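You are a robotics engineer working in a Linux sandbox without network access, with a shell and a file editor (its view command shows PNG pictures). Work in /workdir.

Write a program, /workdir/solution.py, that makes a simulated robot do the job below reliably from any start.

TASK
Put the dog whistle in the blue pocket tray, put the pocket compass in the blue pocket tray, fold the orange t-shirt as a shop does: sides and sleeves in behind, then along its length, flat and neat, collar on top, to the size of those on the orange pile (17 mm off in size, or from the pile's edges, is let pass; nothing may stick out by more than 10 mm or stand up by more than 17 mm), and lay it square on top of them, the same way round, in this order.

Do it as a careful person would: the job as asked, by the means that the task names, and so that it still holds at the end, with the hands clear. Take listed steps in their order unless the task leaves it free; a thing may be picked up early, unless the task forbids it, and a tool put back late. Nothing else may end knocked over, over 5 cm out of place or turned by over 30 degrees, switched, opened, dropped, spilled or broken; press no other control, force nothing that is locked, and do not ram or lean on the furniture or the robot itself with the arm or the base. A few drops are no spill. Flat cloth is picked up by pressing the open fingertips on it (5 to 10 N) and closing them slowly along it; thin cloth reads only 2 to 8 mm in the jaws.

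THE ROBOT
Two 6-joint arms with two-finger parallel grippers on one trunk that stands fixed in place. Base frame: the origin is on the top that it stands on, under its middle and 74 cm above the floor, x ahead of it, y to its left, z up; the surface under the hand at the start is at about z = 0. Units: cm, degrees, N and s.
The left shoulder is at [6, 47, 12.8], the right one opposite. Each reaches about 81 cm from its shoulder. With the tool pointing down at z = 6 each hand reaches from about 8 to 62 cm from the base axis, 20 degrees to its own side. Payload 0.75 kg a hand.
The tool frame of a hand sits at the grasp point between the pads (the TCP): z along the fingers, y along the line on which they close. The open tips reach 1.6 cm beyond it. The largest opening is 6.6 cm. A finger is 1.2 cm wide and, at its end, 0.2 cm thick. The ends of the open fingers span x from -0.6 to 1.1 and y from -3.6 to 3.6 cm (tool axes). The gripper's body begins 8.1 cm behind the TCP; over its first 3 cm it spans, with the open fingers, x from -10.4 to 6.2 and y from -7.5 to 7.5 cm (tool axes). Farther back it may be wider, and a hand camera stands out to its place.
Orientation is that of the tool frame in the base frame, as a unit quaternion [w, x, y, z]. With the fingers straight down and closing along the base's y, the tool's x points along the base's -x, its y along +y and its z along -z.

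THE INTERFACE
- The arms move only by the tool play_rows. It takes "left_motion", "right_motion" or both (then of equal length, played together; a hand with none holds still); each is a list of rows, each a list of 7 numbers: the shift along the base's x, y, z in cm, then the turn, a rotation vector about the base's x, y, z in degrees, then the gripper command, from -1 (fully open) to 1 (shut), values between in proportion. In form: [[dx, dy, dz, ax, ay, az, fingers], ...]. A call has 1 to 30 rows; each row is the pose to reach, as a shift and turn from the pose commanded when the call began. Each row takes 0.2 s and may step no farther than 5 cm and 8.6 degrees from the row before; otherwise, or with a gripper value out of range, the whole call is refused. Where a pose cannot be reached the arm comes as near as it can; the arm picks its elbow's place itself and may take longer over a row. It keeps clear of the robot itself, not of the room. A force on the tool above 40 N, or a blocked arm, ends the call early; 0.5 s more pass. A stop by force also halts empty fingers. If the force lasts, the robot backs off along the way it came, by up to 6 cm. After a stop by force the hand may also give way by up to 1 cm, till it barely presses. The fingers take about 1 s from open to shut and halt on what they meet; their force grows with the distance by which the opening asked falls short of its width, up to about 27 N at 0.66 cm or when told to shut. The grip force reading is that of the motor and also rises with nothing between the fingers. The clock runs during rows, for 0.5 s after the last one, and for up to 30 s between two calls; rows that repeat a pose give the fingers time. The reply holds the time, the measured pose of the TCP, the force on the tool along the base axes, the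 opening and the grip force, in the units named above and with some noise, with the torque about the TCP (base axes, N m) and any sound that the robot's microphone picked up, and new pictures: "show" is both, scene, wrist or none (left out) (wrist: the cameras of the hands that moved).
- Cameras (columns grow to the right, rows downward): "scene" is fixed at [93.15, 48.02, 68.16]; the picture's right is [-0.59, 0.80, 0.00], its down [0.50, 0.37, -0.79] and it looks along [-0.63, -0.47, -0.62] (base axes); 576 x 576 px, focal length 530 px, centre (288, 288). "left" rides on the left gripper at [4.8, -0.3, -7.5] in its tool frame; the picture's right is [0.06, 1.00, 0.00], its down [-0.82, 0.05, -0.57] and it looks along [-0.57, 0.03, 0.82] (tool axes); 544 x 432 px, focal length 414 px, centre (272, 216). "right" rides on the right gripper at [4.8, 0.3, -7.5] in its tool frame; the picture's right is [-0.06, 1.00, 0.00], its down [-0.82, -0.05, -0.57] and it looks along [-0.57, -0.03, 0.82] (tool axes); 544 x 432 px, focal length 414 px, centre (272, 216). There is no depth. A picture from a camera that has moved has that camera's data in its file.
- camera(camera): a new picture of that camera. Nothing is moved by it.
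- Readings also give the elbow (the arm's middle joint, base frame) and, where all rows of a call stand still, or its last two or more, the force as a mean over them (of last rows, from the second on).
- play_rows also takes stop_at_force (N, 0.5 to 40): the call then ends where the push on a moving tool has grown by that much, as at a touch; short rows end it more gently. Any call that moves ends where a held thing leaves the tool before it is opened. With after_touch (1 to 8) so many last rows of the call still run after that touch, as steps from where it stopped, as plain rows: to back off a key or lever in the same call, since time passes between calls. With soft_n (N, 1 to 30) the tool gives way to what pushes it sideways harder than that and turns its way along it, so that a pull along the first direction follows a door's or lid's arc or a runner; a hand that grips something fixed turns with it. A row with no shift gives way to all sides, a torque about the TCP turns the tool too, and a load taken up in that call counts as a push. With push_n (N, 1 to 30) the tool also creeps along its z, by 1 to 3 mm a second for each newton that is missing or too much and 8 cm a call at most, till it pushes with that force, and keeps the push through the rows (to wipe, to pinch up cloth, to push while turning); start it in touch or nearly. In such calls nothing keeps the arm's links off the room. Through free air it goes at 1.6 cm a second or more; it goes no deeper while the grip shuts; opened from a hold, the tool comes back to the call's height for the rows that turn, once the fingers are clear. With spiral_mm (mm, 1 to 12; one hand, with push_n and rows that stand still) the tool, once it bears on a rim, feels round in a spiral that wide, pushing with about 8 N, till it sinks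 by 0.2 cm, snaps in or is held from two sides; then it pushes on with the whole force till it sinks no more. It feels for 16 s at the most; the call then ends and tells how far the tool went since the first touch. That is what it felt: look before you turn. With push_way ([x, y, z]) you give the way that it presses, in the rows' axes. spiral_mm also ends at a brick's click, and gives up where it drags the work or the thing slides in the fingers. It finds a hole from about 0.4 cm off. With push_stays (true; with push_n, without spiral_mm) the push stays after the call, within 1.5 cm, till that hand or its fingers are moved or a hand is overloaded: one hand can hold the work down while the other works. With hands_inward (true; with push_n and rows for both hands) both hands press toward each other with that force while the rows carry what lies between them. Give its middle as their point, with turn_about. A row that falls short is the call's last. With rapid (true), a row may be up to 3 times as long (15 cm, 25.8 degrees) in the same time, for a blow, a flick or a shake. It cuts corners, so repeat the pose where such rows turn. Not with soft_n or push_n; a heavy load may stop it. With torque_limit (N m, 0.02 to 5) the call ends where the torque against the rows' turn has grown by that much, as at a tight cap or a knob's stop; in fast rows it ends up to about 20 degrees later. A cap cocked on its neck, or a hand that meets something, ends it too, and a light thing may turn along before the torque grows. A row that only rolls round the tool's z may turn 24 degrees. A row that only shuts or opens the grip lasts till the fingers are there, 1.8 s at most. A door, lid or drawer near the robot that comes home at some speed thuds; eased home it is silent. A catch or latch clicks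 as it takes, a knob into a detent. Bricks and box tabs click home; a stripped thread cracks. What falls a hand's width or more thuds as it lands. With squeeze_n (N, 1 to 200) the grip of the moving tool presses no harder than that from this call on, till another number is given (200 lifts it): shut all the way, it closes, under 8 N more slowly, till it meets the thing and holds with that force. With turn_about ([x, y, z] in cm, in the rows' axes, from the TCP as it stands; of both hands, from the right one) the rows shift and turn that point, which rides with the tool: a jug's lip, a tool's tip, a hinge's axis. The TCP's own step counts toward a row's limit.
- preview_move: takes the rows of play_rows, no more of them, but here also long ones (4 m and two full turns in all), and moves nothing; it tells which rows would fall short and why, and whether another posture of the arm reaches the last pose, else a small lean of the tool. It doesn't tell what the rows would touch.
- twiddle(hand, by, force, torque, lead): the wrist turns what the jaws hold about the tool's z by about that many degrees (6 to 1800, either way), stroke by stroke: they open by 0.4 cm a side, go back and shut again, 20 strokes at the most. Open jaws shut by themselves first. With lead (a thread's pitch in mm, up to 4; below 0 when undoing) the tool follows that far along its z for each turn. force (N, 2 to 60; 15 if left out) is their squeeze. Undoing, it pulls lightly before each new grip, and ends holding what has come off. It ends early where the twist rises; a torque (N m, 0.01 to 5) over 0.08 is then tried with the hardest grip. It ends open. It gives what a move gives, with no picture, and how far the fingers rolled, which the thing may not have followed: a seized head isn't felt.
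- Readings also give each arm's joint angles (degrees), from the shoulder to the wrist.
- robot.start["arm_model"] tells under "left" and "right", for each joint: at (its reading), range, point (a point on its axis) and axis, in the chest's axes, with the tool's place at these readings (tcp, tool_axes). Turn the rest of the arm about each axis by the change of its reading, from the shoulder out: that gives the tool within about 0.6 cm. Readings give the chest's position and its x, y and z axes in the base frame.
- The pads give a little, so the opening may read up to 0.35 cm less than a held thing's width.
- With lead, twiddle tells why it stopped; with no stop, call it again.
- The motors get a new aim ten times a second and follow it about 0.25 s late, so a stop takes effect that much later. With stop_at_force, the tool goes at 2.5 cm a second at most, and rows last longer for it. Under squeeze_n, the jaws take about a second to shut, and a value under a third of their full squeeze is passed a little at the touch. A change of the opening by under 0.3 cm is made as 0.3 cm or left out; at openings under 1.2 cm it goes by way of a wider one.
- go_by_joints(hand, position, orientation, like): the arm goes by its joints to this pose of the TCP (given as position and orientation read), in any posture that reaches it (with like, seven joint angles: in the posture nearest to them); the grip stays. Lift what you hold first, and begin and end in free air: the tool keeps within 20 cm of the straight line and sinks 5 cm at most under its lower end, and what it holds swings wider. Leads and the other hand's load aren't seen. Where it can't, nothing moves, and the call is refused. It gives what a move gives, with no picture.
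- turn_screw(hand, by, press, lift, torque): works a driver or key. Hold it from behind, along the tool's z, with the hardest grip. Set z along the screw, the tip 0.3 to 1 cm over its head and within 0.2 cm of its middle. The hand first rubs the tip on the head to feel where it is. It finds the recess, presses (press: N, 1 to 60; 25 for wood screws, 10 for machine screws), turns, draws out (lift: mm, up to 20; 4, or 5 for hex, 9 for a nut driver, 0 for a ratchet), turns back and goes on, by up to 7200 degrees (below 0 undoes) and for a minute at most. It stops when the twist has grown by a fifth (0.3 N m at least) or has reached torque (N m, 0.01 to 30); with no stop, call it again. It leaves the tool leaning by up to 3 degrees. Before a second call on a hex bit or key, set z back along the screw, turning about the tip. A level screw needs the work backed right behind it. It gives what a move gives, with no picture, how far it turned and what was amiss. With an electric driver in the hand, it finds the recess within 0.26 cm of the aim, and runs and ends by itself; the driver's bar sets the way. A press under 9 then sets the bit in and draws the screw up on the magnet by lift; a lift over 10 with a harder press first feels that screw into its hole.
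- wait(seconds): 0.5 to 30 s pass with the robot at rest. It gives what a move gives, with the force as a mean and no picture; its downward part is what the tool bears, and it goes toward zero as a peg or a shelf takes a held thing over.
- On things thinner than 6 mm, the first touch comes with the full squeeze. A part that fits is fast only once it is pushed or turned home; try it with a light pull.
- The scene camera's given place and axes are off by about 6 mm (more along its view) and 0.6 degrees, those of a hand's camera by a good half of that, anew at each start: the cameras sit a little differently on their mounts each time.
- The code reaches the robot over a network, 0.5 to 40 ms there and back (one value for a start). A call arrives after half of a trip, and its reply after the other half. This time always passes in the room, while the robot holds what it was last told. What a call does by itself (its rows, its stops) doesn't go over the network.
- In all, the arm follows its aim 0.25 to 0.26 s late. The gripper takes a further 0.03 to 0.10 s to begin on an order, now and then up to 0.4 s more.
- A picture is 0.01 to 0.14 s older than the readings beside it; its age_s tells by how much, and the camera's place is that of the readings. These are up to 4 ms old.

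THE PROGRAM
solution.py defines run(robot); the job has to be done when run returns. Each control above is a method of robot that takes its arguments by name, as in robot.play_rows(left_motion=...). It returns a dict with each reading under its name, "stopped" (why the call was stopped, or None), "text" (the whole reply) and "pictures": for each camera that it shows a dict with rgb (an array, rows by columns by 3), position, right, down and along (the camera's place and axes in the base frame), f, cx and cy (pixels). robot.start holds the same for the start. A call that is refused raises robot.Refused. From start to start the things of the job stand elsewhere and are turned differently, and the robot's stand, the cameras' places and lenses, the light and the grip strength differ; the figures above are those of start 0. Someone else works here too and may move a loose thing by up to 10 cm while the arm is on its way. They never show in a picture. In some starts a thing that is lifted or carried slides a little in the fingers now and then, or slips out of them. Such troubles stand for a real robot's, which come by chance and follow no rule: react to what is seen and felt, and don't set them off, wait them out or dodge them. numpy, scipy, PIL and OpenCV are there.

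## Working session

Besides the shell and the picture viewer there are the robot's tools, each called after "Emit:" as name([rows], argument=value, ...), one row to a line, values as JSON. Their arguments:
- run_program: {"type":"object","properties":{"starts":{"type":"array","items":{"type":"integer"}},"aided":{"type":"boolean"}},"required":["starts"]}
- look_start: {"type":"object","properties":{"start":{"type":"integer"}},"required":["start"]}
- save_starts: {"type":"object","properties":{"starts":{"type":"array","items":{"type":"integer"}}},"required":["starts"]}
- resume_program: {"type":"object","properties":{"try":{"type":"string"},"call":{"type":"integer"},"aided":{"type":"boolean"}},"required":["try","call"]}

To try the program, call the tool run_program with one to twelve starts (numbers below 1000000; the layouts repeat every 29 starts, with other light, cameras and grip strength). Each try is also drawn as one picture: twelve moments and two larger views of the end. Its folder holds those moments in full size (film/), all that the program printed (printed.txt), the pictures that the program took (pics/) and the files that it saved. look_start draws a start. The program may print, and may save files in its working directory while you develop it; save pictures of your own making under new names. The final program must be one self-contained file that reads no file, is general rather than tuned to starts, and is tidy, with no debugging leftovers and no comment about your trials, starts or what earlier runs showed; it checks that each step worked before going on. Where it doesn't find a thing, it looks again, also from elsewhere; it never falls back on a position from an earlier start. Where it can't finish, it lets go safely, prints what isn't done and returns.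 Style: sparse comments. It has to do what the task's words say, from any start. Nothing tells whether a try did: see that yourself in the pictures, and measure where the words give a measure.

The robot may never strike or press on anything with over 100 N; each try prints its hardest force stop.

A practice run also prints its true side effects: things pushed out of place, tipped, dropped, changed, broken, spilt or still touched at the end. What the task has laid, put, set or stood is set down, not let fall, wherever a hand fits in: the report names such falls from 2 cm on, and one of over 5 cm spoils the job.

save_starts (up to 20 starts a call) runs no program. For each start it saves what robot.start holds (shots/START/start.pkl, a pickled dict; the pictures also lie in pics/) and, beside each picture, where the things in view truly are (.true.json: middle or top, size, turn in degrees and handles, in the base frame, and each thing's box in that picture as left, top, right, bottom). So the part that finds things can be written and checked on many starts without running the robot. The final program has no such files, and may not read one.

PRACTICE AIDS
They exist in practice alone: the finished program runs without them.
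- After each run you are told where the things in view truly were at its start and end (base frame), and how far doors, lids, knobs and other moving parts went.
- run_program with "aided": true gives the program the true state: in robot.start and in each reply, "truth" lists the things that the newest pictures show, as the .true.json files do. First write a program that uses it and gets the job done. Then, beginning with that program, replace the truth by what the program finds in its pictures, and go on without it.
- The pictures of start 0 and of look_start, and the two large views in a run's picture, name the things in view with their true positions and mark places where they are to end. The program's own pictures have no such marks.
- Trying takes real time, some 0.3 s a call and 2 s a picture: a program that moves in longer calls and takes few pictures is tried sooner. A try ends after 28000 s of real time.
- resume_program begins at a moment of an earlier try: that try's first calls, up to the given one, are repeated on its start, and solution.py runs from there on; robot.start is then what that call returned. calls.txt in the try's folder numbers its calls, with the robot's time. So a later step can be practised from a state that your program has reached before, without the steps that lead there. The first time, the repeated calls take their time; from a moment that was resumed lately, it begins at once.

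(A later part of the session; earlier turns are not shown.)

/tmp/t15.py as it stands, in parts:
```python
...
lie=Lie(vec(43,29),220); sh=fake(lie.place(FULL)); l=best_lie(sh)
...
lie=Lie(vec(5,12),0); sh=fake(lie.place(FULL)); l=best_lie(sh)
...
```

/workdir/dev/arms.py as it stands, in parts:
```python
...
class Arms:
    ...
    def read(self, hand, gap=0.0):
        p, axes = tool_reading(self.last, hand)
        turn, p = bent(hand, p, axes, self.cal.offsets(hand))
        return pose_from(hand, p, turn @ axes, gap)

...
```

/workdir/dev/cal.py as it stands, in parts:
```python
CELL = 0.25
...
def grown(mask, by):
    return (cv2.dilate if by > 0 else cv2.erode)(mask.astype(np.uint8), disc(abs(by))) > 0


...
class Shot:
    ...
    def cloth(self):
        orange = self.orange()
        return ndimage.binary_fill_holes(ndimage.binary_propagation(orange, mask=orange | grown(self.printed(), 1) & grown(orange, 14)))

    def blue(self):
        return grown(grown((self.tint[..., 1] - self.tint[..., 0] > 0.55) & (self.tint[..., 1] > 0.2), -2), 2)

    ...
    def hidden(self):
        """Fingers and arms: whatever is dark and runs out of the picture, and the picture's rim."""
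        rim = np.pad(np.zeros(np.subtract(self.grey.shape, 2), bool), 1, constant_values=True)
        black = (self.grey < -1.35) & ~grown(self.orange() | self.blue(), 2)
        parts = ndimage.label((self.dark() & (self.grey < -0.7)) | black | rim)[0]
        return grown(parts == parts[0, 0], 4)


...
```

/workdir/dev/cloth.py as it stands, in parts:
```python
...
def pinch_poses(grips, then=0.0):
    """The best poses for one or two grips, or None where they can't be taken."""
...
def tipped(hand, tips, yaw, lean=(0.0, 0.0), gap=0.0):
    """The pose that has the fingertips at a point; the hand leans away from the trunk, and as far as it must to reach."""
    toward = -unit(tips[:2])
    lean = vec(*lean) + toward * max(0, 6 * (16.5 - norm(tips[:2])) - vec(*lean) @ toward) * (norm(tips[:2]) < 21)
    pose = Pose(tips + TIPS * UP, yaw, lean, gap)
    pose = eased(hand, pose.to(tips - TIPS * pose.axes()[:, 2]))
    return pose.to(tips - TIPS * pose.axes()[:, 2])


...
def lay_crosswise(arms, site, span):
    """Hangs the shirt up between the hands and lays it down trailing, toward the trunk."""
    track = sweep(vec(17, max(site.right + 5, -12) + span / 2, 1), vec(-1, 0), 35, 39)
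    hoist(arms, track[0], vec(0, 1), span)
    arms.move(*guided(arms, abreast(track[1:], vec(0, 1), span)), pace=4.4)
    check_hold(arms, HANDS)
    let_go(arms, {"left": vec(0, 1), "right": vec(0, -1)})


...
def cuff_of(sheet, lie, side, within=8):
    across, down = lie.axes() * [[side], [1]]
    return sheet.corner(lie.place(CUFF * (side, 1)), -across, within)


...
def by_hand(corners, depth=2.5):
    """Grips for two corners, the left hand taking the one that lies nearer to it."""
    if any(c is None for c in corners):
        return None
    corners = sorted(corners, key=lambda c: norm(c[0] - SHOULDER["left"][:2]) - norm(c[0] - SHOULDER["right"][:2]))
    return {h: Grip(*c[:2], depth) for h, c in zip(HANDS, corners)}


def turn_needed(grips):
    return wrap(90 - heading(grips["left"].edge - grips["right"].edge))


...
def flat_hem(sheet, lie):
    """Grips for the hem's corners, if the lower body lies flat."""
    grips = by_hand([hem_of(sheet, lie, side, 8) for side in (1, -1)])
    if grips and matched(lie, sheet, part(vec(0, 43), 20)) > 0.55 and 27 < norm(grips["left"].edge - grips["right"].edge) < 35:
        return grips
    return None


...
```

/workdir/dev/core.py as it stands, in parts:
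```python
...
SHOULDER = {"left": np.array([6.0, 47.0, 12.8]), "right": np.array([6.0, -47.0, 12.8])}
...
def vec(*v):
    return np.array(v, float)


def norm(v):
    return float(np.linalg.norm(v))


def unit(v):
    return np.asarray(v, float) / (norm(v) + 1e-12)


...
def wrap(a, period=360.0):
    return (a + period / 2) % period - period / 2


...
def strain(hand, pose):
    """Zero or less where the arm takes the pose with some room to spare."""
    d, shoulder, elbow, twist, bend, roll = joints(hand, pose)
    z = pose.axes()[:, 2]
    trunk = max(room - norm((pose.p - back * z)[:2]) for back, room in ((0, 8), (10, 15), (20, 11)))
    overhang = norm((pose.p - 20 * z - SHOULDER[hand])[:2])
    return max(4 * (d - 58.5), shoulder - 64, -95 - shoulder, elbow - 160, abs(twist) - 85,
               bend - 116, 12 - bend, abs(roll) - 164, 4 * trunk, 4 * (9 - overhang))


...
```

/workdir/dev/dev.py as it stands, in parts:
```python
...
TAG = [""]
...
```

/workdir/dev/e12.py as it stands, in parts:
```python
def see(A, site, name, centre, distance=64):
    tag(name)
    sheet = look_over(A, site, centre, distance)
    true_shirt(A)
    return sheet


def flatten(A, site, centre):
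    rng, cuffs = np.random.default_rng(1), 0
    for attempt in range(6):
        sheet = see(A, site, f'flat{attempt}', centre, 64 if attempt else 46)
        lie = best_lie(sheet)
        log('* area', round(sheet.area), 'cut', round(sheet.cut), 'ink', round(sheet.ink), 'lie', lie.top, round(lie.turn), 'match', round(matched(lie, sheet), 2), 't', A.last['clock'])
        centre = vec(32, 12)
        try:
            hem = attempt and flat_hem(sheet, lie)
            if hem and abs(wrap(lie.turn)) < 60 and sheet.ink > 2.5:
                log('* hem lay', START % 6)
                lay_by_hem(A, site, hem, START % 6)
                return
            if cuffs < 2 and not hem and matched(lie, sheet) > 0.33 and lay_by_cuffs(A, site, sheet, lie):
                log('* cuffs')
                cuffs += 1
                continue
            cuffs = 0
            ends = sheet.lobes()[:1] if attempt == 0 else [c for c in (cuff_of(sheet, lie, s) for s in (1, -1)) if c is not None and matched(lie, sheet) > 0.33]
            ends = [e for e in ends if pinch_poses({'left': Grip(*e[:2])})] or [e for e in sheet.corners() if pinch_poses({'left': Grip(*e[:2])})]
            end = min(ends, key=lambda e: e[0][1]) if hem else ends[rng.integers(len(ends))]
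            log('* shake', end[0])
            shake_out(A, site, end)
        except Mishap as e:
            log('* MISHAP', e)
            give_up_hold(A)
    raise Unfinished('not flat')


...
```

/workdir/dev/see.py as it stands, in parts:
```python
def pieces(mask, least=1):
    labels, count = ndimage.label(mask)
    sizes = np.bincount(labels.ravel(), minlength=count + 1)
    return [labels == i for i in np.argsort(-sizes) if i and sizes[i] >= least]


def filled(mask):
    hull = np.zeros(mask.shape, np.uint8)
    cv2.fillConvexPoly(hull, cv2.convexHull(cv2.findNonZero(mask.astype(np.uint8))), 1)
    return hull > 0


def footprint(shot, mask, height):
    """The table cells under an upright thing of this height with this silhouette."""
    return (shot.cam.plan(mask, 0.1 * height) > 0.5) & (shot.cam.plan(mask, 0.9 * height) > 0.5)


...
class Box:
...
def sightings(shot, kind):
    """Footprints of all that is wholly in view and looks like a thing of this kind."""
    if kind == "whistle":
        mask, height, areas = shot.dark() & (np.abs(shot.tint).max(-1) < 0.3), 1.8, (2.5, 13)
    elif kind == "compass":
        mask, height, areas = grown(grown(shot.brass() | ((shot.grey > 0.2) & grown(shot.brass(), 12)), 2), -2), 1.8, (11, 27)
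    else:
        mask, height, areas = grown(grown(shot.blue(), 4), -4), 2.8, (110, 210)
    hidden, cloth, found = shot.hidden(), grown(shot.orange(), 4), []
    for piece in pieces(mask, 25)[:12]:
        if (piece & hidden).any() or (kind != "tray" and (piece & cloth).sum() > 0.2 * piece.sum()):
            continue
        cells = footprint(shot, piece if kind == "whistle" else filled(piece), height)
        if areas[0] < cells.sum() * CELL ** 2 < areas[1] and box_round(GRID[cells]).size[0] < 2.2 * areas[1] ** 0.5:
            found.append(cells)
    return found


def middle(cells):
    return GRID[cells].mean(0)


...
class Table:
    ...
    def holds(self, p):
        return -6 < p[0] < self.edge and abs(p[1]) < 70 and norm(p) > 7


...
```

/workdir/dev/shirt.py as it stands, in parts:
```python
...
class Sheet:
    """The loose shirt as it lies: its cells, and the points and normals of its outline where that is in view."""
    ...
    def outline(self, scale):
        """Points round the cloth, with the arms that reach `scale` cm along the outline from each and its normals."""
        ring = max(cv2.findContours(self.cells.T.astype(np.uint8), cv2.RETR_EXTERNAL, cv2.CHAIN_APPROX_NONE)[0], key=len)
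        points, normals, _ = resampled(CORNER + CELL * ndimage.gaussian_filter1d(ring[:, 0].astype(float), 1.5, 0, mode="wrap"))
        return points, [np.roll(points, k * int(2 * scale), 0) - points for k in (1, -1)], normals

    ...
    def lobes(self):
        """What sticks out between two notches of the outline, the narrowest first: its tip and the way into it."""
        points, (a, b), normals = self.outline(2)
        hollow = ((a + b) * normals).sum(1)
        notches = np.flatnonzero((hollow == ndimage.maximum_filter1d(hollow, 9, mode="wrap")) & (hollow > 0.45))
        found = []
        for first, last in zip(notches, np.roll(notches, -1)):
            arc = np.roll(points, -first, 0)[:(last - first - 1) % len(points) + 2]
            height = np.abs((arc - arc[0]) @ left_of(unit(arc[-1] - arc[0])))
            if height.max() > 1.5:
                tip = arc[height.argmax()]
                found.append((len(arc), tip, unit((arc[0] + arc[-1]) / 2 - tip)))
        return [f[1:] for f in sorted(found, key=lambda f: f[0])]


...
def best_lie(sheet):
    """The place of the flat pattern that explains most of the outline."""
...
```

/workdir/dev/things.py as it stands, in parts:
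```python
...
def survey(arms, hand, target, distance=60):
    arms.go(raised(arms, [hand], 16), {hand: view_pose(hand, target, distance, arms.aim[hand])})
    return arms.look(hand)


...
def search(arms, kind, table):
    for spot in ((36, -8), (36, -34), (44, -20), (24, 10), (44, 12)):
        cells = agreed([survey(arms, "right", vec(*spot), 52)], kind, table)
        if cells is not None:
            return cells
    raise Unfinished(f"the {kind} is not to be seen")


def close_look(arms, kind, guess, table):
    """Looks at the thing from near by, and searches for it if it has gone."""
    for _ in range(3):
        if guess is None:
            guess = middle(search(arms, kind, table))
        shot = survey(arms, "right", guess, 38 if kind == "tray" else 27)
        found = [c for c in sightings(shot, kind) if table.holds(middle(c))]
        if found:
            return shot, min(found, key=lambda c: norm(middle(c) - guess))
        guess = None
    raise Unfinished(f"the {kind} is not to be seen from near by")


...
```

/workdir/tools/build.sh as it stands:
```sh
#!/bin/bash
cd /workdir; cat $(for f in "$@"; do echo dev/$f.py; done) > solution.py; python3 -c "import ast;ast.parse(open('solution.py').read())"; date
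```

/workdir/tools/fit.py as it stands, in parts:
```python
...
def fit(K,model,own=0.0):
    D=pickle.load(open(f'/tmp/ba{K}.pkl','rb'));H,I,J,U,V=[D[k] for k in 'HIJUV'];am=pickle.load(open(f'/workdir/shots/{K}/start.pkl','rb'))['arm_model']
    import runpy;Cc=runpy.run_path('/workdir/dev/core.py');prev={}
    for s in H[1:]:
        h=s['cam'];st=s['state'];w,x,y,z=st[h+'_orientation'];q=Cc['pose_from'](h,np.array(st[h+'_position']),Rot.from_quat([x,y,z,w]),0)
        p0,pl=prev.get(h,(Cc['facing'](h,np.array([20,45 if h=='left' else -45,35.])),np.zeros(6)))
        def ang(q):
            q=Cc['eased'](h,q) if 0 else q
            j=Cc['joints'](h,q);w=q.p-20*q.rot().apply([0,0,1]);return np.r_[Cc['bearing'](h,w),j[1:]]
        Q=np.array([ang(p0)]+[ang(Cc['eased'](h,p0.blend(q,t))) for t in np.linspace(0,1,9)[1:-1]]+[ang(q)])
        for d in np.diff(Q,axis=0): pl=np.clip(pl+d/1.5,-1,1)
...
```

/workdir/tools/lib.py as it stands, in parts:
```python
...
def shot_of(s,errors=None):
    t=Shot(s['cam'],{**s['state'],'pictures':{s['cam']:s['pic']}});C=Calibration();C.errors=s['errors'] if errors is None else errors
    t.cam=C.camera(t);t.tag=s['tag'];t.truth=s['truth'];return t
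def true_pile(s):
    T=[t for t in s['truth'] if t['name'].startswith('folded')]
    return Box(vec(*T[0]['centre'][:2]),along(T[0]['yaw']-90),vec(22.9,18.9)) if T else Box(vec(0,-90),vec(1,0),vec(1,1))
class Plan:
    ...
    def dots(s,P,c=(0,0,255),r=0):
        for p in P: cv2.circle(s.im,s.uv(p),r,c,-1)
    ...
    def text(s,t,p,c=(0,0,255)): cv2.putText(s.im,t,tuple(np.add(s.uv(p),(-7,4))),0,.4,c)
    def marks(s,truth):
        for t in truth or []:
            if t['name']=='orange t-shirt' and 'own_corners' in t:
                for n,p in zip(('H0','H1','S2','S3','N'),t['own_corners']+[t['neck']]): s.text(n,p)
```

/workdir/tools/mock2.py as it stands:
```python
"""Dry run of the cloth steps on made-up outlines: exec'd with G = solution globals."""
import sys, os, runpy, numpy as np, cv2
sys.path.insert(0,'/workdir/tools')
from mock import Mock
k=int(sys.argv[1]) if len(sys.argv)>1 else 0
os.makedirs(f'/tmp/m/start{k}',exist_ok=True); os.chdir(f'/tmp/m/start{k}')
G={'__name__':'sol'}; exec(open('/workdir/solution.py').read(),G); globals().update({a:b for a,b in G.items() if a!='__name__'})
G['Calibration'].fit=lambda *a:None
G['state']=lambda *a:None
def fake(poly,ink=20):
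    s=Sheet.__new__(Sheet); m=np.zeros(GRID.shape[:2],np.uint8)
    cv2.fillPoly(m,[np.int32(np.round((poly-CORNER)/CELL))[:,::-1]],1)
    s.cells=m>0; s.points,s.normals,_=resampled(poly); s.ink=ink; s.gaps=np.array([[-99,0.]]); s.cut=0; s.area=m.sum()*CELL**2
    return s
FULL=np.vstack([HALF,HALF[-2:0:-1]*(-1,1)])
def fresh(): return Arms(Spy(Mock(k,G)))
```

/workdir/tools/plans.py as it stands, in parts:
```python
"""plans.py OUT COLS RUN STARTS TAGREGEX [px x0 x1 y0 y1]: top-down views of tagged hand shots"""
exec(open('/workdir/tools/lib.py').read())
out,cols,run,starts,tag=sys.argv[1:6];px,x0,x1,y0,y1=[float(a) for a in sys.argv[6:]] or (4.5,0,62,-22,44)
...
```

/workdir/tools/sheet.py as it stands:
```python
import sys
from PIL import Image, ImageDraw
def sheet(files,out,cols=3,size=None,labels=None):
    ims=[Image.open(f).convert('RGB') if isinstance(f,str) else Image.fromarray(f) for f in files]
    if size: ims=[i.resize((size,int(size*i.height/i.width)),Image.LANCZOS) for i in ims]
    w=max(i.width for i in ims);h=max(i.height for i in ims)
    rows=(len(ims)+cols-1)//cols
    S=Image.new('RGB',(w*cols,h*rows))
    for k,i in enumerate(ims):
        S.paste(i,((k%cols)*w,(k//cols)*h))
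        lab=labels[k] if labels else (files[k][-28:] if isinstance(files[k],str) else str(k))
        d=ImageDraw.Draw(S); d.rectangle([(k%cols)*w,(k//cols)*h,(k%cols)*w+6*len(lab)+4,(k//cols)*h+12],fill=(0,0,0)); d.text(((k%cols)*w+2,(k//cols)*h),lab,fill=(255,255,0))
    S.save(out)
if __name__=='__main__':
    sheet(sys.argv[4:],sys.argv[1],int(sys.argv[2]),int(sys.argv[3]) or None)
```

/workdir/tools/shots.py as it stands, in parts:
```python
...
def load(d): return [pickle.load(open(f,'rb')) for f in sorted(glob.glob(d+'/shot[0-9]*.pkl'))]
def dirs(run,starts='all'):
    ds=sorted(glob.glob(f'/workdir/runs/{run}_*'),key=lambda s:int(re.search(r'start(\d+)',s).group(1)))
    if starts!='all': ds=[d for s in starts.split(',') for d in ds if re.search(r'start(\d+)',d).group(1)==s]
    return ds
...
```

```bash
cd /workdir; export OMP_NUM_THREADS=1; for k in 0 5 10 21 25 26 11; do echo "## $k"; grep '^\*\|STOP' runs/013_start$k/log.txt | grep -v Site | cut -c1-90; done; cat >> tools/lib.py <<'EOF'
EOF
cat > tools/states.py <<'EOF'
"""states.py OUT COLS RUN STARTS TAGREGEX [px x0 x1 y0 y1]: one merged top-down view per tagged look"""
exec(open('/workdir/tools/lib.py').read())
out,cols,run,starts,tag=sys.argv[1:6];px,x0,x1,y0,y1=[float(a) for a in sys.argv[6:]] or (3.6,0,62,-22,44)
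ims=[];labs=[]
for r in run.split('+'):
  for d in dirs(r,starts):
    S=load(d);group=[]
    for i,s in enumerate(S):
        if not re.search(tag,s['tag']): continue
        if s['cam']!='scene': group.append((i,s))
        if group and (s['cam']=='scene' or i+1==len(S) or S[i+1]['tag']!=s['tag']):
            P=None
            for j,g in group[::-1]:
                sh=shot_of(g);Q=Plan(sh,(x0,x1),(y0,y1),px)
                if P is None: P=Q;continue
                sh.rgb=np.repeat(255*np.uint8(~grown(sh.hidden(),4))[...,None],3,2);M=Plan(sh,(x0,x1),(y0,y1),px).im[...,0]>200
                P.im[M]=Q.im[M]
            P.marks(s['truth']);ims.append(P.im);labs.append(f"{d.split('/')[-1].replace('_start','/')} #{group[0][0]} {s['tag']}");group=[]
contact(ims,out,int(cols),None,labs)
EOF
cat tools/lib.py | head -60; python tools/states.py view/a.png 7 013 0,5,10,21,25,26,11 'flat[1-9]' && echo ok
```

```text
## 0
* area 346 cut 0 ink 0 lie [30.9 26.4] 353 match 0.21 t 106.3
* shake [52.7 28.9]
* area 1149 cut 0 ink 0 lie [0.7 2.8] 11 match 0.5 t 152.2
* shake [ 21.5 -14.3]
* area 987 cut 0 ink 0 lie [ 2. 11.] 9 match 0.5 t 196.1
* shake [ 16.9 -12.3]
* area 1004 cut 0 ink 0 lie [37.2 27. ] 222 match 0.51 t 239.2
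* MISHAP an arm was stopped
* area 1067 cut 0 ink 0 lie [ 2.3 12.6] 0 match 0.57 t 265.4
* shake [ 16.5 -11.9]
* area 1244 cut 0 ink 0 lie [ 2.6 10.7] 6 match 0.57 t 307.7
* shake [ 16.2 -13. ]
* MISHAP an arm was stopped
## 5
* area 356 cut 0 ink 0 lie [28.8 33.4] 334 match 0.21 t 102.0
* shake [30.2 31.3]
* area 537 cut 0 ink 0 lie [-5.4 -2.2] 50 match 0.27 t 142.1
* shake [32.7 19.3]
* MISHAP an arm was stopped
* area 974 cut 0 ink 20 lie [35.8 30.3] 230 match 0.4 t 192.3
* shake [46.9  4.7]
* MISHAP an arm was stopped
* area 1043 cut 0 ink 0 lie [37.8 28.2] 223 match 0.57 t 238.2
* MISHAP an arm was stopped
* area 1042 cut 0 ink 0 lie [37.7 28.2] 223 match 0.57 t 253.4
* MISHAP an arm was stopped
* area 1043 cut 0 ink 0 lie [37.8 28.2] 223 match 0.57 t 268.3
* MISHAP an arm was stopped
## 10
* area 348 cut 0 ink 0 lie [19.7 28.6] 344 match 0.22 t 104.3
* shake [42.  27.9]
* area 1066 cut 0 ink 0 lie [3.1 9.8] -1 match 0.58 t 144.2
* shake [17.4 34.1]
* MISHAP an arm was stopped
* area 1081 cut 0 ink 0 lie [ 3.6 10.2] 0 match 0.61 t 186.7
* shake [15.1 34.6]
* MISHAP an arm was stopped
* area 1078 cut 0 ink 0 lie [ 3.6 10.2] 0 match 0.6 t 206.7
* shake [ 16.5 -14.1]
* MISHAP an arm was stopped
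* area 1116 cut 0 ink 19 lie [37.1 25.2] 223 match 0.5 t 251.0
* shake [43.1 -2.1]
* MISHAP an arm was stopped
* area 968 cut 0 ink 0 lie [35.8 27.1] 225 match 0.5 t 296.7
* MISHAP an arm was stopped
## 21
* area 348 cut 0 ink 0 lie [24.5 28.9] 350 match 0.21 t 105.3
* shake [46.7 31. ]
* area 868 cut 0 ink 0 lie [36.8 25.5] 231 match 0.4 t 143.8
* cuffs
* area 1046 cut 0 ink 0 lie [3.  9.8] 2 match 0.57 t 169.3
* shake [ 16.8 -13.8]
* area 1054 cut 1 ink 17 lie [37.5 25.4] 218 match 0.64 t 209.2
* shake [43.  -1.5]
* area 929 cut 0 ink 0 lie [36.6 25.3] 224 match 0.54 t 247.6
* cuffs
* area 1074 cut 0 ink 0 lie [3.  9.9] 1 match 0.57 t 272.4
* shake [ 16.7 -14.4]
## 25
* area 342 cut 0 ink 0 lie [19.8 30.3] 338 match 0.22 t 142.7
* shake [42.  27.8]
* area 1100 cut 0 ink 0 lie [1.4 2.9] 14 match 0.56 t 186.8
* shake [ 15.5 -15.9]
* area 823 cut 0 ink 0 lie [29.8 28.9] 232 match 0.43 t 227.0
* shake [41.5  3.2]
* MISHAP an arm was stopped
* area 1055 cut 0 ink 0 lie [38.2 27.6] 224 match 0.53 t 281.2
* cuffs
* area 1090 cut 0 ink 0 lie [ 3.9 12.8] -2 match 0.58 t 301.5
* shake [ 16.5 -12.4]
## 26
* area 347 cut 0 ink 0 lie [25.4 34.6] 352 match 0.21 t 104.2
* shake [47.2 37.5]
* MISHAP an arm was stopped
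* area 1033 cut 0 ink 0 lie [41.1 27.4] 218 match 0.58 t 155.5
* MISHAP an arm was stopped
* area 1034 cut 0 ink 0 lie [41.1 27.4] 218 match 0.58 t 171.3
* MISHAP an arm was stopped
* area 1035 cut 0 ink 0 lie [ 2.9 13.8] 3 match 0.52 t 202.5
* shake [16.5 -9.9]
* MISHAP a hand has no cloth in it
* area 541 cut 0 ink 8 lie [-4.7 28.4] 5 match 0.25 t 243.4
* shake [26.3 49.3]
* MISHAP an arm was stopped
* area 1193 cut 6 ink 21 lie [39.5 29.8] 222 match 0.62 t 295.2
* shake [46.2  3.7]
* MISHAP an arm was stopped
## 11
* area 360 cut 0 ink 0 lie [24.5 22.5] 354 match 0.21 t 102.8
* shake [46.5 25.6]
   STOP stopped in row 2 (left hand): the arm was blocked (hand on the robot's body); the 
* MISHAP an arm was stopped
* area 902 cut 0 ink 0 lie [38.4 28.7] 222 match 0.44 t 144.4
* MISHAP an arm was stopped
* area 900 cut 0 ink 0 lie [38.4 28.7] 222 match 0.43 t 159.4
* MISHAP an arm was stopped
* area 900 cut 0 ink 0 lie [38.3 28.8] 222 match 0.44 t 173.8
* MISHAP an arm was stopped
* area 900 cut 0 ink 0 lie [38.4 28.8] 222 match 0.44 t 187.8
* MISHAP an arm was stopped
* area 901 cut 0 ink 0 lie [38.4 28.8] 222 match 0.43 t 202.1
* MISHAP an arm was stopped
"""exec this to get all pieces plus helpers for saved shots"""
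import sys,glob,pickle,re,os,time
sys.path.insert(0,'/workdir/tools')
for _n in 'core cal arms see things shirt cloth fold'.split():
    if os.path.exists(f'/workdir/dev/{_n}.py'): exec(open(f'/workdir/dev/{_n}.py').read())
from shots import load,dirs
from sheet import sheet as contact
np.set_printoptions(precision=1,suppress=True,linewidth=170)
log=print
def shot_of(s,errors=None):
    t=Shot(s['cam'],{**s['state'],'pictures':{s['cam']:s['pic']}});C=Calibration();C.errors=s['errors'] if errors is None else errors
    t.cam=C.camera(t);t.tag=s['tag'];t.truth=s['truth'];return t
def true_pile(s):
    T=[t for t in s['truth'] if t['name'].startswith('folded')]
    return Box(vec(*T[0]['centre'][:2]),along(T[0]['yaw']-90),vec(22.9,18.9)) if T else Box(vec(0,-90),vec(1,0),vec(1,1))
class Plan:
    def __init__(s,shot,x=(0,64),y=(-16,48),px=6,z=.4):
        s.x,s.y,s.px=x,y,px
        G=np.stack(np.meshgrid(np.arange(x[1],x[0],-1/px),np.arange(y[1],y[0],-1/px),indexing='ij'),-1)
        u=np.clip(shot.cam.pixel(G,z),-9,9999).astype(np.float32);s.im=cv2.remap(shot.rgb,u[...,0],u[...,1],cv2.INTER_CUBIC)
    def uv(s,p): return int(round((s.y[1]-p[1])*s.px)),int(round((s.x[1]-p[0])*s.px))
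    def dots(s,P,c=(0,0,255),r=0):
        for p in P: cv2.circle(s.im,s.uv(p),r,c,-1)
    def line(s,P,c=(0,0,255)): cv2.polylines(s.im,[np.array([s.uv(p) for p in P])],True,c)
    def text(s,t,p,c=(0,0,255)): cv2.putText(s.im,t,tuple(np.add(s.uv(p),(-7,4))),0,.4,c)
    def marks(s,truth):
        for t in truth or []:
            if t['name']=='orange t-shirt' and 'own_corners' in t:
                for n,p in zip(('H0','H1','S2','S3','N'),t['own_corners']+[t['neck']]): s.text(n,p)
ok
```

View /workdir/view/a.png

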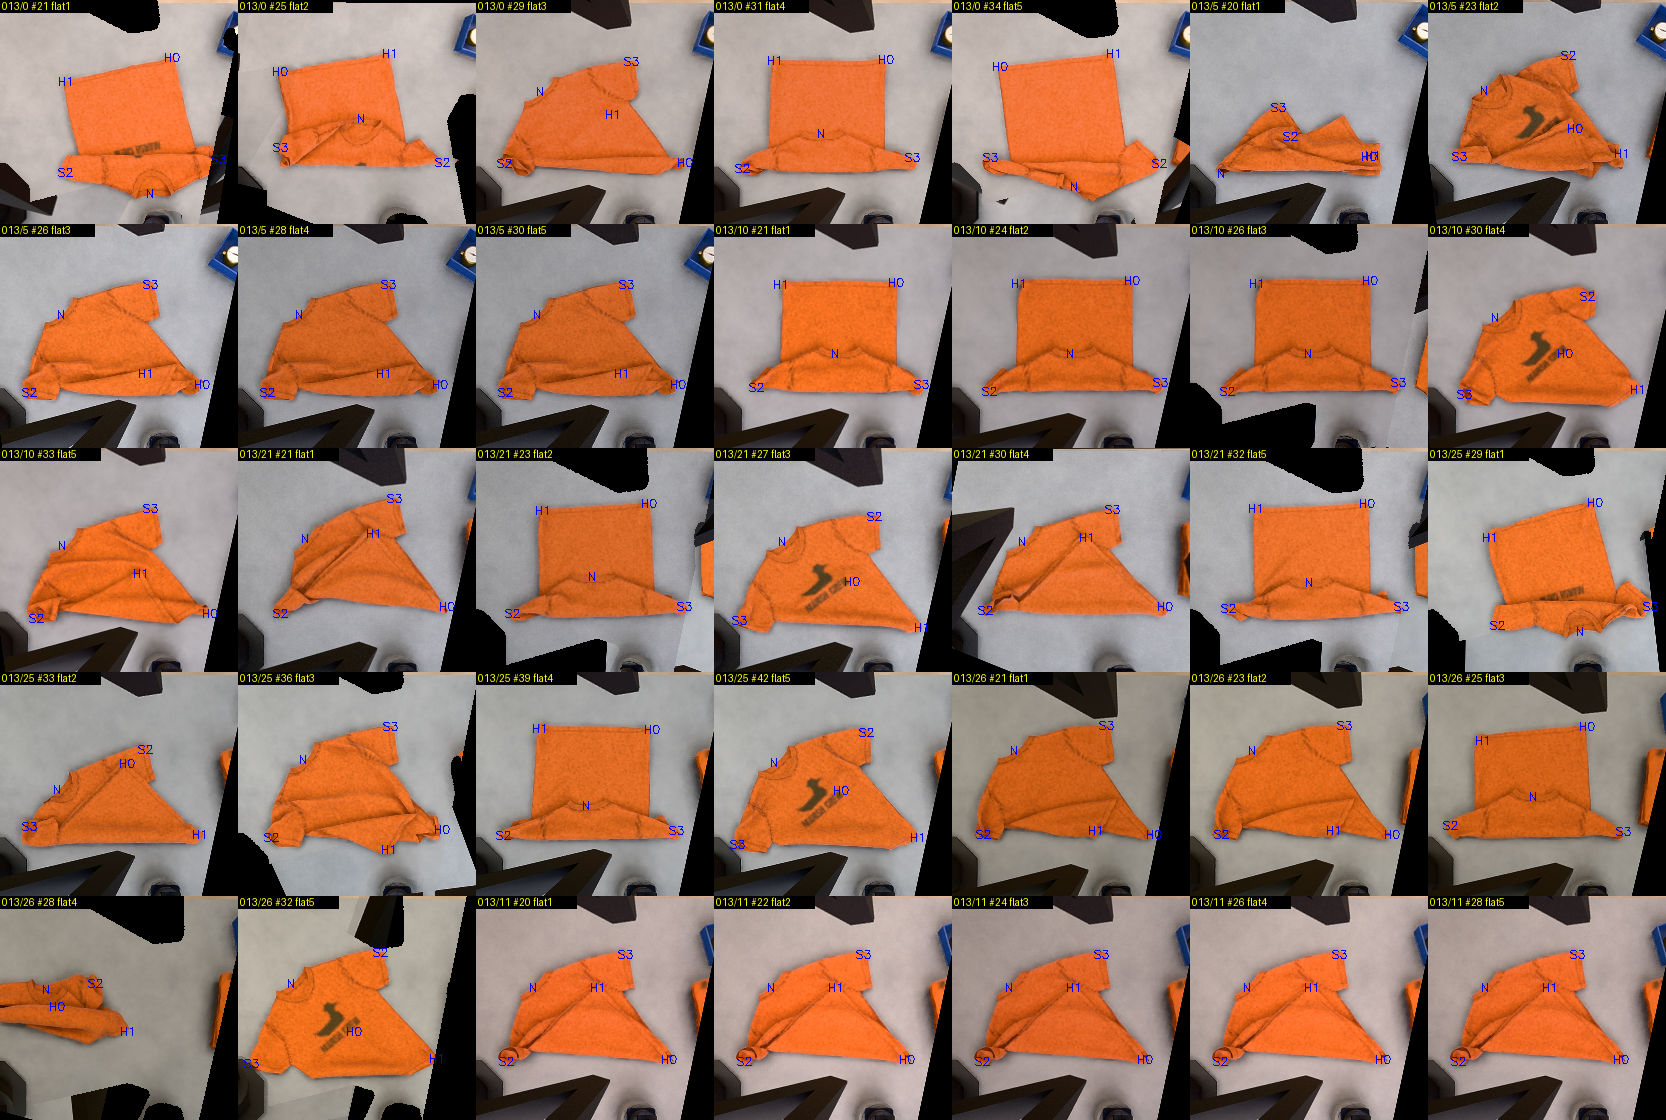

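```bash
cd /workdir; grep -h 'out of reach\|STOP' runs/013_start*/log.txt | sed 's/[0-9.-]\+/N/g' | sort | uniq -c | sort -rn | head -5 | cut -c1-300; grep -B4 -m2 'MISHAP an arm' runs/013_start26/log.txt | sed 's/tr=\[[^]]*\]//g; s/F=\[[^]]*\]//g'| cut -c1-260; grep -B4 -m1 'MISHAP an arm' runs/013_start11/log.txt | sed 's/tr=\[[^]]*\]//g; s/F=\[[^]]*\]//g' | cut -c1-260; grep -B4 -m2 'MISHAP an arm' runs/013_start10/log.txt | sed 's/tr=\[[^]]*\]//g; s/F=\[[^]]*\]//g' | cut -c1-260
```

```text
     40     left hand out of reach, approached as far as the arm can: row N (row N: the arm would meet the robot's body; short by N cm and N degrees)
      3    STOP stopped in row N (left hand): the arm was blocked (arm near the robot's body); the commanded pose is now the measured one
      2     right hand out of reach, approached as far as the arm can: row N (row N: the arm is stretched; short by N cm and N degrees)
      2     left hand out of reach, approached as far as the arm can: row N (row N: joint N at its end (N is at the shoulder); short by N cm and N degrees)
      1    STOP stopped in row N (left hand): the arm was blocked (hand on the robot's body); the commanded pose is now the measured one
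 t=139.2 r=726 move l p=[55.2 36.1 37.4] e=[ 0.  -0.2  0.1]   w=0.24 | r p=[ 55.2 -10.1  35.4] e=[ 0.2 -0.4 -1.4]   w=0.24
 t=142.8 r=754 move l p=[17.  36.4  3.3] e=[0.  0.2 0.7]   w=0.24 | r p=[17.  -9.3  2.8] e=[-0.  -0.5  0.2]   w=0.24
 t=144.1 r=764 move l p=[16.9 36.5  3.1] e=[0. 0. 0.]   w=1.8 | r p=[16.9 -9.7  2.4] e=[0. 0. 0.]   w=1.84
    left hand out of reach, approached as far as the arm can: row 1 (row 1: the arm would meet the robot's body; short by 0.3 cm and 0.0 degrees)
* MISHAP an arm was stopped
--
   shirt {'own_corners': [[17.0, -11.6, 1.2], [18.2, 4.5, 1.3], [17.1, 35.7, 2.6], [47.3, 1.4, 0.3]], 'neck': [40.2, 26.2, 0.2], 'lies_open': 0.69, 'top_z': 3.6}
* area 1033 cut 0 ink 0 lie [41.1 27.4] 218 match 0.58 t 155.5
 t=161.8 r=833 move l p=[17.  36.7  7.9] e=[0. 0. 0.]   w=3.83 | r p=[46.3  0.7  3.7] e=[0. 0. 0.]   w=3.76
    left hand out of reach, approached as far as the arm can: row 16 (row 16: the arm would meet the robot's body; short by 3.5 cm and 0.0 degrees)
* MISHAP an arm was stopped
 t=134.2 r=665 move l p=[17.  36.4  3.2] e=[-0.   0.2  0.6]   w=0.22 | r p=[16.8 -9.3  3. ] e=[-0.2 -0.5  0.4]   w=0.22
 t=135.1 r=678 move l p=[17.  36.3  3.1] e=[0. 0. 0.]   w=1.74 | r p=[16.8 -9.4  2.9] e=[0. 0. 0.]   w=1.85
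   STOP stopped in row 2 (left hand): the arm was blocked (hand on the robot's body); the commanded pose is now the measured one
    left hand out of reach, approached as far as the arm can: row 2 (row 2: the arm would meet the robot's body; short by 0.9 cm and 1.0 degrees)
* MISHAP an arm was stopped
 t=172.8 r=1076 move l p=[54.6 33.2 37.6] e=[-0.5 -0.   0.2]   w=0.26 | r p=[ 55.  -13.3  36.2] e=[ 0.1 -0.6 -0.7]   w=0.26
 t=176.6 r=1109 move l p=[17.  33.3  3.2] e=[0.  0.3 0.6]   w=0.29 | r p=[ 17.2 -12.5   3. ] e=[ 0.2 -0.5  0.4]   w=0.26
 t=177.8 r=1123 move l p=[17.2 34.6  3.6] e=[0. 0. 0.]   w=1.89 | r p=[ 17.2 -14.9   3.5] e=[0. 0. 0.]   w=1.89
    left hand out of reach, approached as far as the arm can: row 3 (row 3: the arm would meet the robot's body; short by 1.0 cm and 0.0 degrees)
* MISHAP an arm was stopped
--
 t=192.1 r=1153 move l p=[15.6 33.9  6.5] e=[0. 0. 0.]   w=4.19 | r p=[ 23.7 -40.3  32.4] e=[0. 0. 0.]   w=6.59
    left hand out of reach, approached as far as the arm can: row 18 (row 18: the arm would meet the robot's body; short by 2.2 cm and 0.0 degrees)
 t=193.3 r=1155 push l p=[15.7 33.9  5.9] e=[0. 0. 0.]   w=4.19
    left hand out of reach, approached as far as the arm can: row 1 (row 1: the arm would meet the robot's body; short by 1.9 cm and 1.0 degrees)
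* MISHAP an arm was stopped
```

```bash
cd /workdir; export OMP_NUM_THREADS=1; cat > /tmp/t17.py <<'EOF'
exec(open('/workdir/tools/lib.py').read())
S=load('/workdir/runs/013_start9');ims=[];labs=[]
for i,s in enumerate(S):
    if s['tag']=='stow' and i>=15 and i<19:
        sh=shot_of(s); m=grown(grown(sh.blue(),4),-4); im=sh.rgb.copy(); im[m&~grown(m,-1)]=(255,255,0); h=sh.hidden(); im[h&~grown(h,-1)]=(255,0,0)
        print(i,[ (round(footprint(sh,filled(p),2.8).sum()*CELL**2),(p&h).any()) for p in pieces(m,25)[:3]])
        ims.append(im);labs.append(str(i))
for k in (5,16,6,10):
    S=load(f'/workdir/runs/013_start{k}'); G=[s for s in S if s['tag']=='flat0' and s['cam']!='scene']; sh=[shot_of(s) for s in G]
    sheet=Sheet(sh,Box(vec(0,-90),vec(1,0),vec(1,1))); P=Plan(sh[0],(20,60),(15,55),11)
    for n,(t,w) in enumerate(sheet.lobes()): P.text(str(n),t,(0,0,0))
    P.dots(sheet.outline(2)[0],(0,255,0))
    P.marks([s for s in S if s['tag']=='flat0'][-1]['truth']); ims.append(P.im);labs.append(str(k))
contact(ims,'view/a.png',4,400,labs)
EOF
python /tmp/t17.py
```

```text
15 []
16 [(152, np.True_)]
17 [(86, np.True_)]
18 [(154, np.True_), (0, np.False_)]
```

View /workdir/view/a.png

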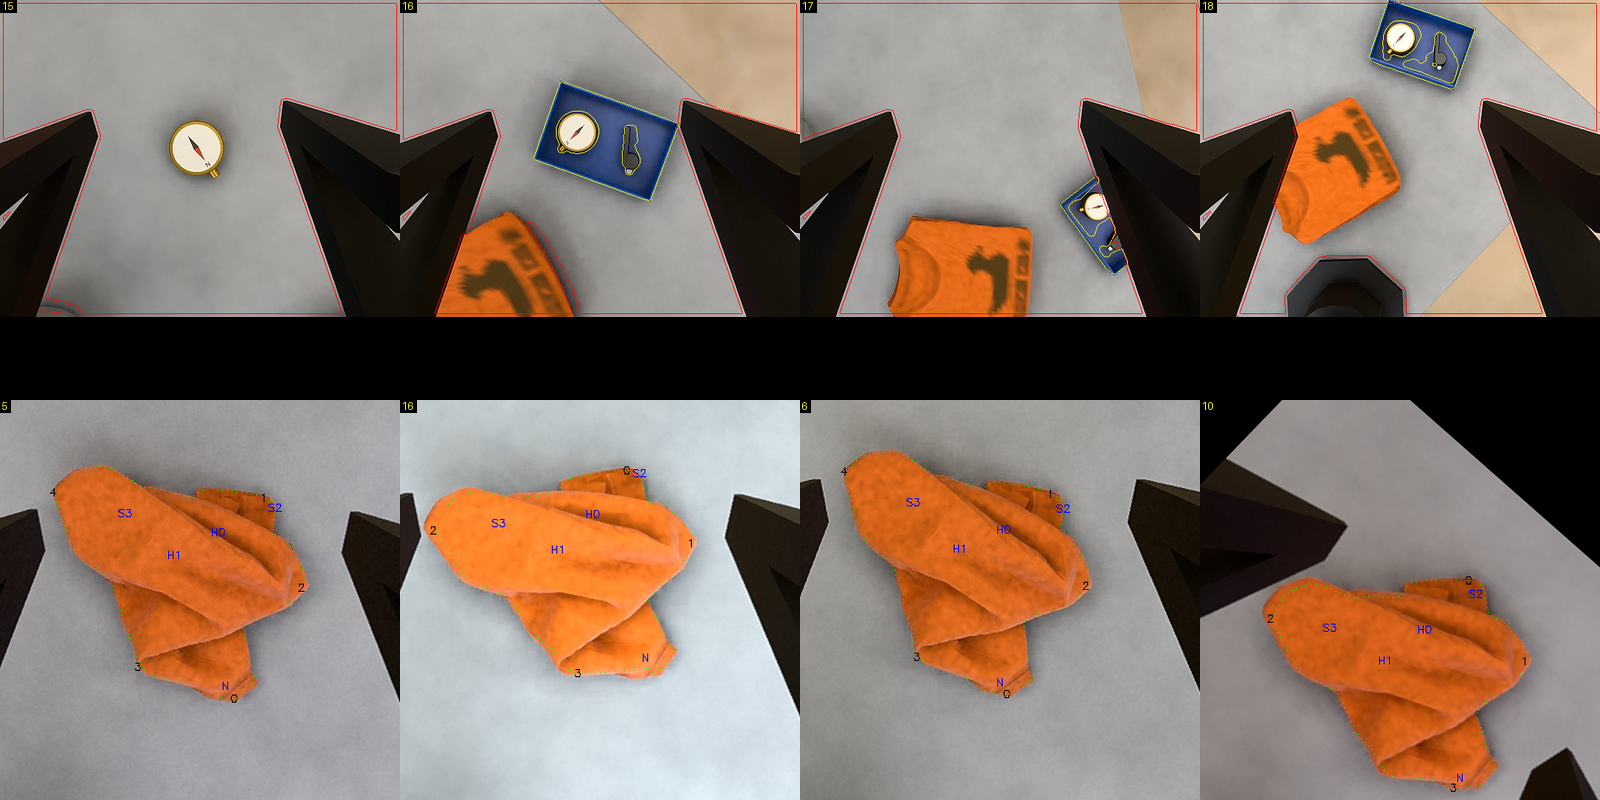

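```bash
cd /workdir; export OMP_NUM_THREADS=1
python - <<'EOF'
import re
def sub(f,a,b):
    s=open(f).read(); assert a in s,(f,a); open(f,'w').write(s.replace(a,b))
sub('dev/see.py',"if (piece & hidden).any() or","if (piece & hidden).sum() > 0.012 * piece.sum() or")
sub('dev/things.py',"""        shot = survey(arms, "right", guess, 38 if kind == "tray" else 27)
        found = [c for c in sightings(shot, kind) if table.holds(middle(c))]
        if found:
            return shot, min(found, key=lambda c: norm(middle(c) - guess))
""","""        for distance in (42, 52) if kind == "tray" else (27,):
            shot = survey(arms, "right", guess, distance)
            found = [c for c in sightings(shot, kind) if table.holds(middle(c))]
            if found:
                return shot, min(found, key=lambda c: norm(middle(c) - guess))
""")
sub('dev/core.py',"""    return max(4 * (d - 58.5)""","""    body = pose.p - 10 * z - SHOULDER[hand]
    base = min(19 - norm(body[:2]), 16 - body[2])
    return max(4 * base, 4 * (d - 58.5)""")
sub('dev/cloth.py',"""    toward = -unit(tips[:2])
    lean = vec(*lean) + toward * max(0, 6 * (16.5 - norm(tips[:2])) - vec(*lean) @ toward) * (norm(tips[:2]) < 21)
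""","""    lean = vec(*lean)
    for post, clear in ((vec(0, 0), 16.5), (SHOULDER[hand][:2], 20.5)):
        toward = unit(post - tips[:2])
        lean = lean + toward * max(0, 5 * (clear - norm(post - tips[:2])) - lean @ toward)
""")
sub('dev/cloth.py',"vec(17, max(site.right + 5, -12) + span / 2, 1), vec(-1, 0), 35, 39)","vec(19, max(site.right + 4, -13) + span / 2, 1), vec(-1, 0), 35, 37)")
sub('dev/e12.py',"if hem and abs(wrap(lie.turn)) < 60 and sheet.ink > 2.5:","if hem and abs(wrap(lie.turn)) < 60:")
sub('dev/e12.py',"if cuffs < 2 and not hem and","if cuffs < 2 and not hem and sheet.ink < 10 and")
sub('dev/e12.py',"if hem else ends","if hem or sheet.ink >= 10 else ends")
sub('dev/e12.py',"range(6)","range(4)")
EOF
cat > /tmp/t17.py <<'EOF'
exec(open('/workdir/tools/lib.py').read())
for d in dirs('013','all')+dirs('012','all'):
    S=load(d); G=[s for s in S if s['tag']=='flat0' and s['cam']!='scene']; sh=[shot_of(s) for s in G]
    if not G: continue
    sheet=Sheet(sh,Box(vec(0,-90),vec(1,0),vec(1,1)))
    S2=vec(*[t for t in [s for s in S if s['tag']=='flat0'][-1]['truth'] if t['name']=='orange t-shirt'][0]['own_corners'][2][:2])
    points,(a,b),normals=sheet.outline(2); hollow=((a+b)*normals).sum(1)
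    n=np.flatnonzero((hollow==ndimage.maximum_filter1d(hollow,9,mode='wrap'))&(hollow>.3))
    print(d[-11:],[(round(hollow[k],1),round(norm(points[k]-S2))) for k in n].__repr__().replace('np.float64',''), [round(norm(l[0]-S2)) for l in sheet.lobes()])
EOF
python /tmp/t17.py
```

```text
/013_start0 [((2.1), 12), ((0.3), 20), ((0.9), 18), ((0.9), 14), ((1.9), 9), ((1.8), 3)] [2, 8, 22, 20]
/013_start5 [((2.1), 12), ((0.5), 16), ((0.6), 20), ((1.0), 18), ((0.7), 14), ((1.1), 9), ((1.7), 2)] [19, 1, 9, 21, 22]
/013_start6 [((2.1), 12), ((0.5), 15), ((0.5), 19), ((0.9), 18), ((0.6), 13), ((1.1), 9), ((1.6), 2)] [19, 2, 8, 21, 22]
013_start10 [((2.0), 12), ((0.4), 19), ((0.3), 19), ((1.0), 17), ((1.0), 12), ((1.7), 8), ((1.5), 2)] [1, 8, 20, 19]
013_start11 [((1.9), 12), ((0.3), 15), ((0.6), 19), ((0.3), 19), ((1.0), 17), ((0.7), 13), ((1.1), 8), ((1.6), 2)] [2, 18, 20, 8, 21]
013_start16 [((2.1), 13), ((0.4), 19), ((1.0), 18), ((1.0), 13), ((1.5), 9), ((1.5), 3)] [1, 9, 21, 21]
013_start21 [((2.0), 12), ((0.4), 16), ((0.4), 20), ((0.4), 20), ((1.1), 18), ((0.7), 13), ((1.5), 9), ((1.3), 3)] [1, 9, 21, 20]
013_start22 [((2.0), 12), ((0.6), 19), ((0.3), 20), ((0.9), 18), ((0.9), 13), ((1.8), 9), ((1.7), 3)] [18, 2, 8, 21, 21]
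013_start25 [((2.0), 12), ((0.5), 20), ((0.4), 20), ((1.0), 18), ((0.9), 13), ((1.7), 8), ((1.4), 3)] [1, 18, 21, 9, 21]
013_start26 [((2.0), 12), ((0.4), 20), ((0.8), 18), ((0.7), 13), ((1.4), 9), ((1.5), 2)] [2, 8, 21, 20]
/012_start0 [((2.2), 12), ((0.5), 20), ((0.9), 18), ((0.7), 13), ((1.9), 9), ((1.8), 3)] [1, 8, 18, 21, 22]
/012_start3 [((0.7), 19), ((1.1), 18), ((0.5), 14), ((1.2), 9), ((1.5), 2), ((2.0), 12)] [2, 8, 18, 21, 22]
/012_start5 [((2.1), 12), ((0.5), 20), ((0.3), 20), ((1.0), 18), ((0.7), 13), ((1.2), 8), ((1.4), 2)] [1, 18, 8, 21, 22]
012_start10 [((2.0), 12), ((0.4), 19), ((0.3), 19), ((1.0), 17), ((0.9), 12), ((1.7), 8), ((1.3), 2)] [1, 8, 20, 19]
012_start16 [((2.0), 13), ((0.6), 19), ((0.3), 20), ((0.9), 18), ((0.9), 13), ((1.4), 9), ((1.5), 3)] [18, 1, 9, 21, 21]
012_start21 [((2.1), 12), ((0.7), 20), ((0.4), 20), ((1.1), 18), ((0.8), 13), ((1.5), 8), ((1.3), 3)] [1, 19, 21, 9, 21]
012_start22 [((2.1), 12), ((0.4), 19), ((1.0), 18), ((0.9), 13), ((1.7), 9), ((2.0), 3)] [2, 8, 21, 20]
012_start25 [((2.1), 12), ((0.4), 20), ((0.3), 20), ((0.9), 18), ((0.9), 13), ((1.6), 9), ((1.4), 2)] [2, 8, 21, 20]
012_start26 [((2.0), 12), ((0.5), 20), ((0.9), 18), ((0.5), 13), ((1.3), 8), ((1.4), 2)] [2, 18, 20, 8, 21]
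```

```bash
cd /workdir; export OMP_NUM_THREADS=1; sed -i 's/(hollow > 0.45))/(hollow > 0.85))/' dev/shirt.py; tools/build.sh core cal arms see things shirt cloth fold dev e12; timeout 500 python /tmp/t15.py 0 2>&1 | grep -v '^   shot\|^==' | cut -c1-200 | head -12; cat > /tmp/t18.py <<'EOF'
exec(open('/workdir/tools/lib.py').read())
for d in dirs('013','0,10,21,25,26,5,11'):
    S=load(d)
    for n in range(1,6):
        G=[s for s in S if s['tag']==f'flat{n}' and s['cam']!='scene']
        if not G: continue
        sheet=Sheet([shot_of(s) for s in G],true_pile([s for s in S if s['cam']=='scene'][0])); lie=best_lie(sheet)
        hem=flat_hem(sheet,lie); g=by_hand([cuff_of(sheet, lie, side, 9) for side in (1, -1)], 2.8)
        p=hem and pinch_poses(hem,turn_needed(hem)) or g and pinch_poses(g,turn_needed(g))
        print(d[-7:],n,round(lie.turn),'hem' if hem else 'cuffs' if g else '-',p and [f"{q.p} {q.lean}" for q in p.values()])
EOF
python /tmp/t18.py
```

```text
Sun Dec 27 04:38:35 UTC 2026
--- cuffs
    1.5s l [18.  39.3 -0.3] yaw 9 lean [-30.  -4.] r [48.5  2.3  0.1] yaw 49 lean [16. 18.] room 30.3
    4.3s l [56. 34. 36.] yaw -31 lean [33. -9.] r [ 56. -11.  36.] yaw 9 lean [44. 32.] room 36.7
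    3.3s l [19. 34.  1.] yaw -31 lean [-7.  7.] r [ 19. -11.   1.] yaw 9 lean [0. 0.] room 27.0
True
--- hem
    1.5s l [47.4 26.8 -0.1] yaw -45 lean [ 0. -0.] r [47.6 -2.7 -0.4] yaw 46 lean [8. 9.] room 12.7
    3.7s l [38.  23.2 47. ] yaw -46 lean [ 31. -23.] r [38.  -5.2 47. ] yaw 46 lean [36. 48.] room 25.4
    5.1s l [12.5 23.2  0.8] yaw -46 lean [0. 0.] r [12.5 -5.2  0.8] yaw 46 lean [-14.   6.] room 11.0
--- hem
    1.5s l [47.4 26.7 -0.3] yaw -45 lean [ 0. -0.] r [47.6 -2.6 -0.3] yaw 46 lean [8. 9.] room 12.6
   strain right 4 [55.6 -6.9 48.6] [59. 26. 34. -3. 42. -5.]
_start0 1 11 hem ['[38.9 25.2  1.6] [ 0. -0.]', '[45.4 -3.5  1.7] [2.6 5.4]']
_start0 2 9 hem ['[41.2 32.4  1.6] [ 0. -0.]', '[46.   2.7  1.7] [ 9.5 15.3]']
_start0 3 222 cuffs ['[17.8 36.9  1.7] [-29.2  -7. ]', '[43.9  0.5  1.7] [8. 9.]']
_start0 4 0 hem ['[45.  27.1  1.6] [ 0. -0.]', '[44.9 -2.4  1.7] [3.5 4.8]']
_start0 5 6 hem ['[42.7 30.4  1.6] [ 0. -0.]', '[46.3  0.2  1.7] [ 6.6 10. ]']
start10 1 -1 hem ['[45.4 24.3  1.6] [ 0. -0.]', '[45.2 -5.9  1.6] [0. 0.]']
start10 2 0 hem ['[45.9 24.4  1.6] [ 0. -0.]', '[45.7 -5.2  1.6] [0. 0.]']
start10 3 0 hem ['[46.  24.1  1.6] [ 0. -0.]', '[45.8 -5.1  1.6] [0. 0.]']
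start10 4 223 - None
start10 5 225 cuffs ['[17.  35.4  1.7] [-29.6  -5.1]', '[44.   1.4  1.7] [6.9 9.8]']
start21 1 231 cuffs ['[16.2 32.8  1.7] [ 9.3 15.4]', '[46.7 -0.1  1.7] [11.1 14.2]']
start21 2 2 hem ['[44.8 25.4  1.6] [ 0. -0.]', '[46.3 -3.   1.7] [3.5 4.9]']
start21 3 218 - None
start21 4 224 cuffs ['[17.4 34.8  1.7] [-28.1 -10.4]', '[44.1 -0.7  1.7] [3.4 4.9]']
start21 5 1 hem ['[45.  25.6  1.6] [ 0. -0.]', '[45.9 -4.2  1.7] [3.4 4.9]']
start25 1 14 hem ['[38.6 26.4  1.6] [ 0. -0.]', '[46.4 -1.3  1.7] [ 5.9 10.5]']
start25 2 232 - None
start25 3 224 cuffs ['[17.  35.2  1.7] [-23.9  -1.7]', '[45.9  1.6  1.7] [10.9 14.3]']
start25 4 -2 hem ['[46.9 26.1  1.6] [ 0. -0.]', '[45.5 -3.7  1.7] [4.5 4. ]']
start25 5 222 cuffs ['[13.  30.4  1.7] [-2.4  5.5]', '[44.9  1.4  1.7] [13.  12.5]']
start26 1 218 cuffs ['[18.  36.9  1.7] [-29.2  -6.7]', '[46.   0.8  1.7] [12.4 13.1]']
start26 2 218 cuffs ['[18.4 37.   1.7] [-29.5  -5.3]', '[45.9  0.5  1.7] [12.6 12.8]']
start26 3 3 hem ['[43.7 29.7  1.6] [ 0. -0.]', '[46.2  0.8  1.7] [11.5 13.9]']
start26 4 5 - None
start26 5 222 - None
_start5 1 50 - None
_start5 2 230 - None
_start5 3 223 cuffs ['[14.2 35.1  1.6] [14.3 39.5]', '[44.5  1.9  1.7] [11.3 14. ]']
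_start5 4 223 cuffs ['[14.6 35.3  1.7] [-0.4 30. ]', '[44.6  2.   1.7] [10.9 14.4]']
_start5 5 223 cuffs ['[14.2 35.2  1.6] [14.3 39.5]', '[44.6  2.   1.7] [10.9 14.3]']
start11 1 222 cuffs ['[17.8 36.7  1.7] [-29.9  -2.3]', '[45.2  2.   1.7] [11.6 13.8]']
start11 2 222 cuffs ['[17.8 36.7  1.7] [-23.9   2.1]', '[45.4  2.4  1.7] [11.  14.3]']
start11 3 222 cuffs ['[18.  36.8  1.7] [-24.    0.4]', '[45.3  2.2  1.7] [11.4 13.9]']
start11 4 222 cuffs ['[17.9 36.7  1.7] [-23.9   1.7]', '[45.3  2.2  1.7] [11.4 13.9]']
start11 5 222 cuffs ['[17.9 36.9  1.7] [-29.7  -4.4]', '[45.3  2.2  1.7] [11.2 14.1]']
```

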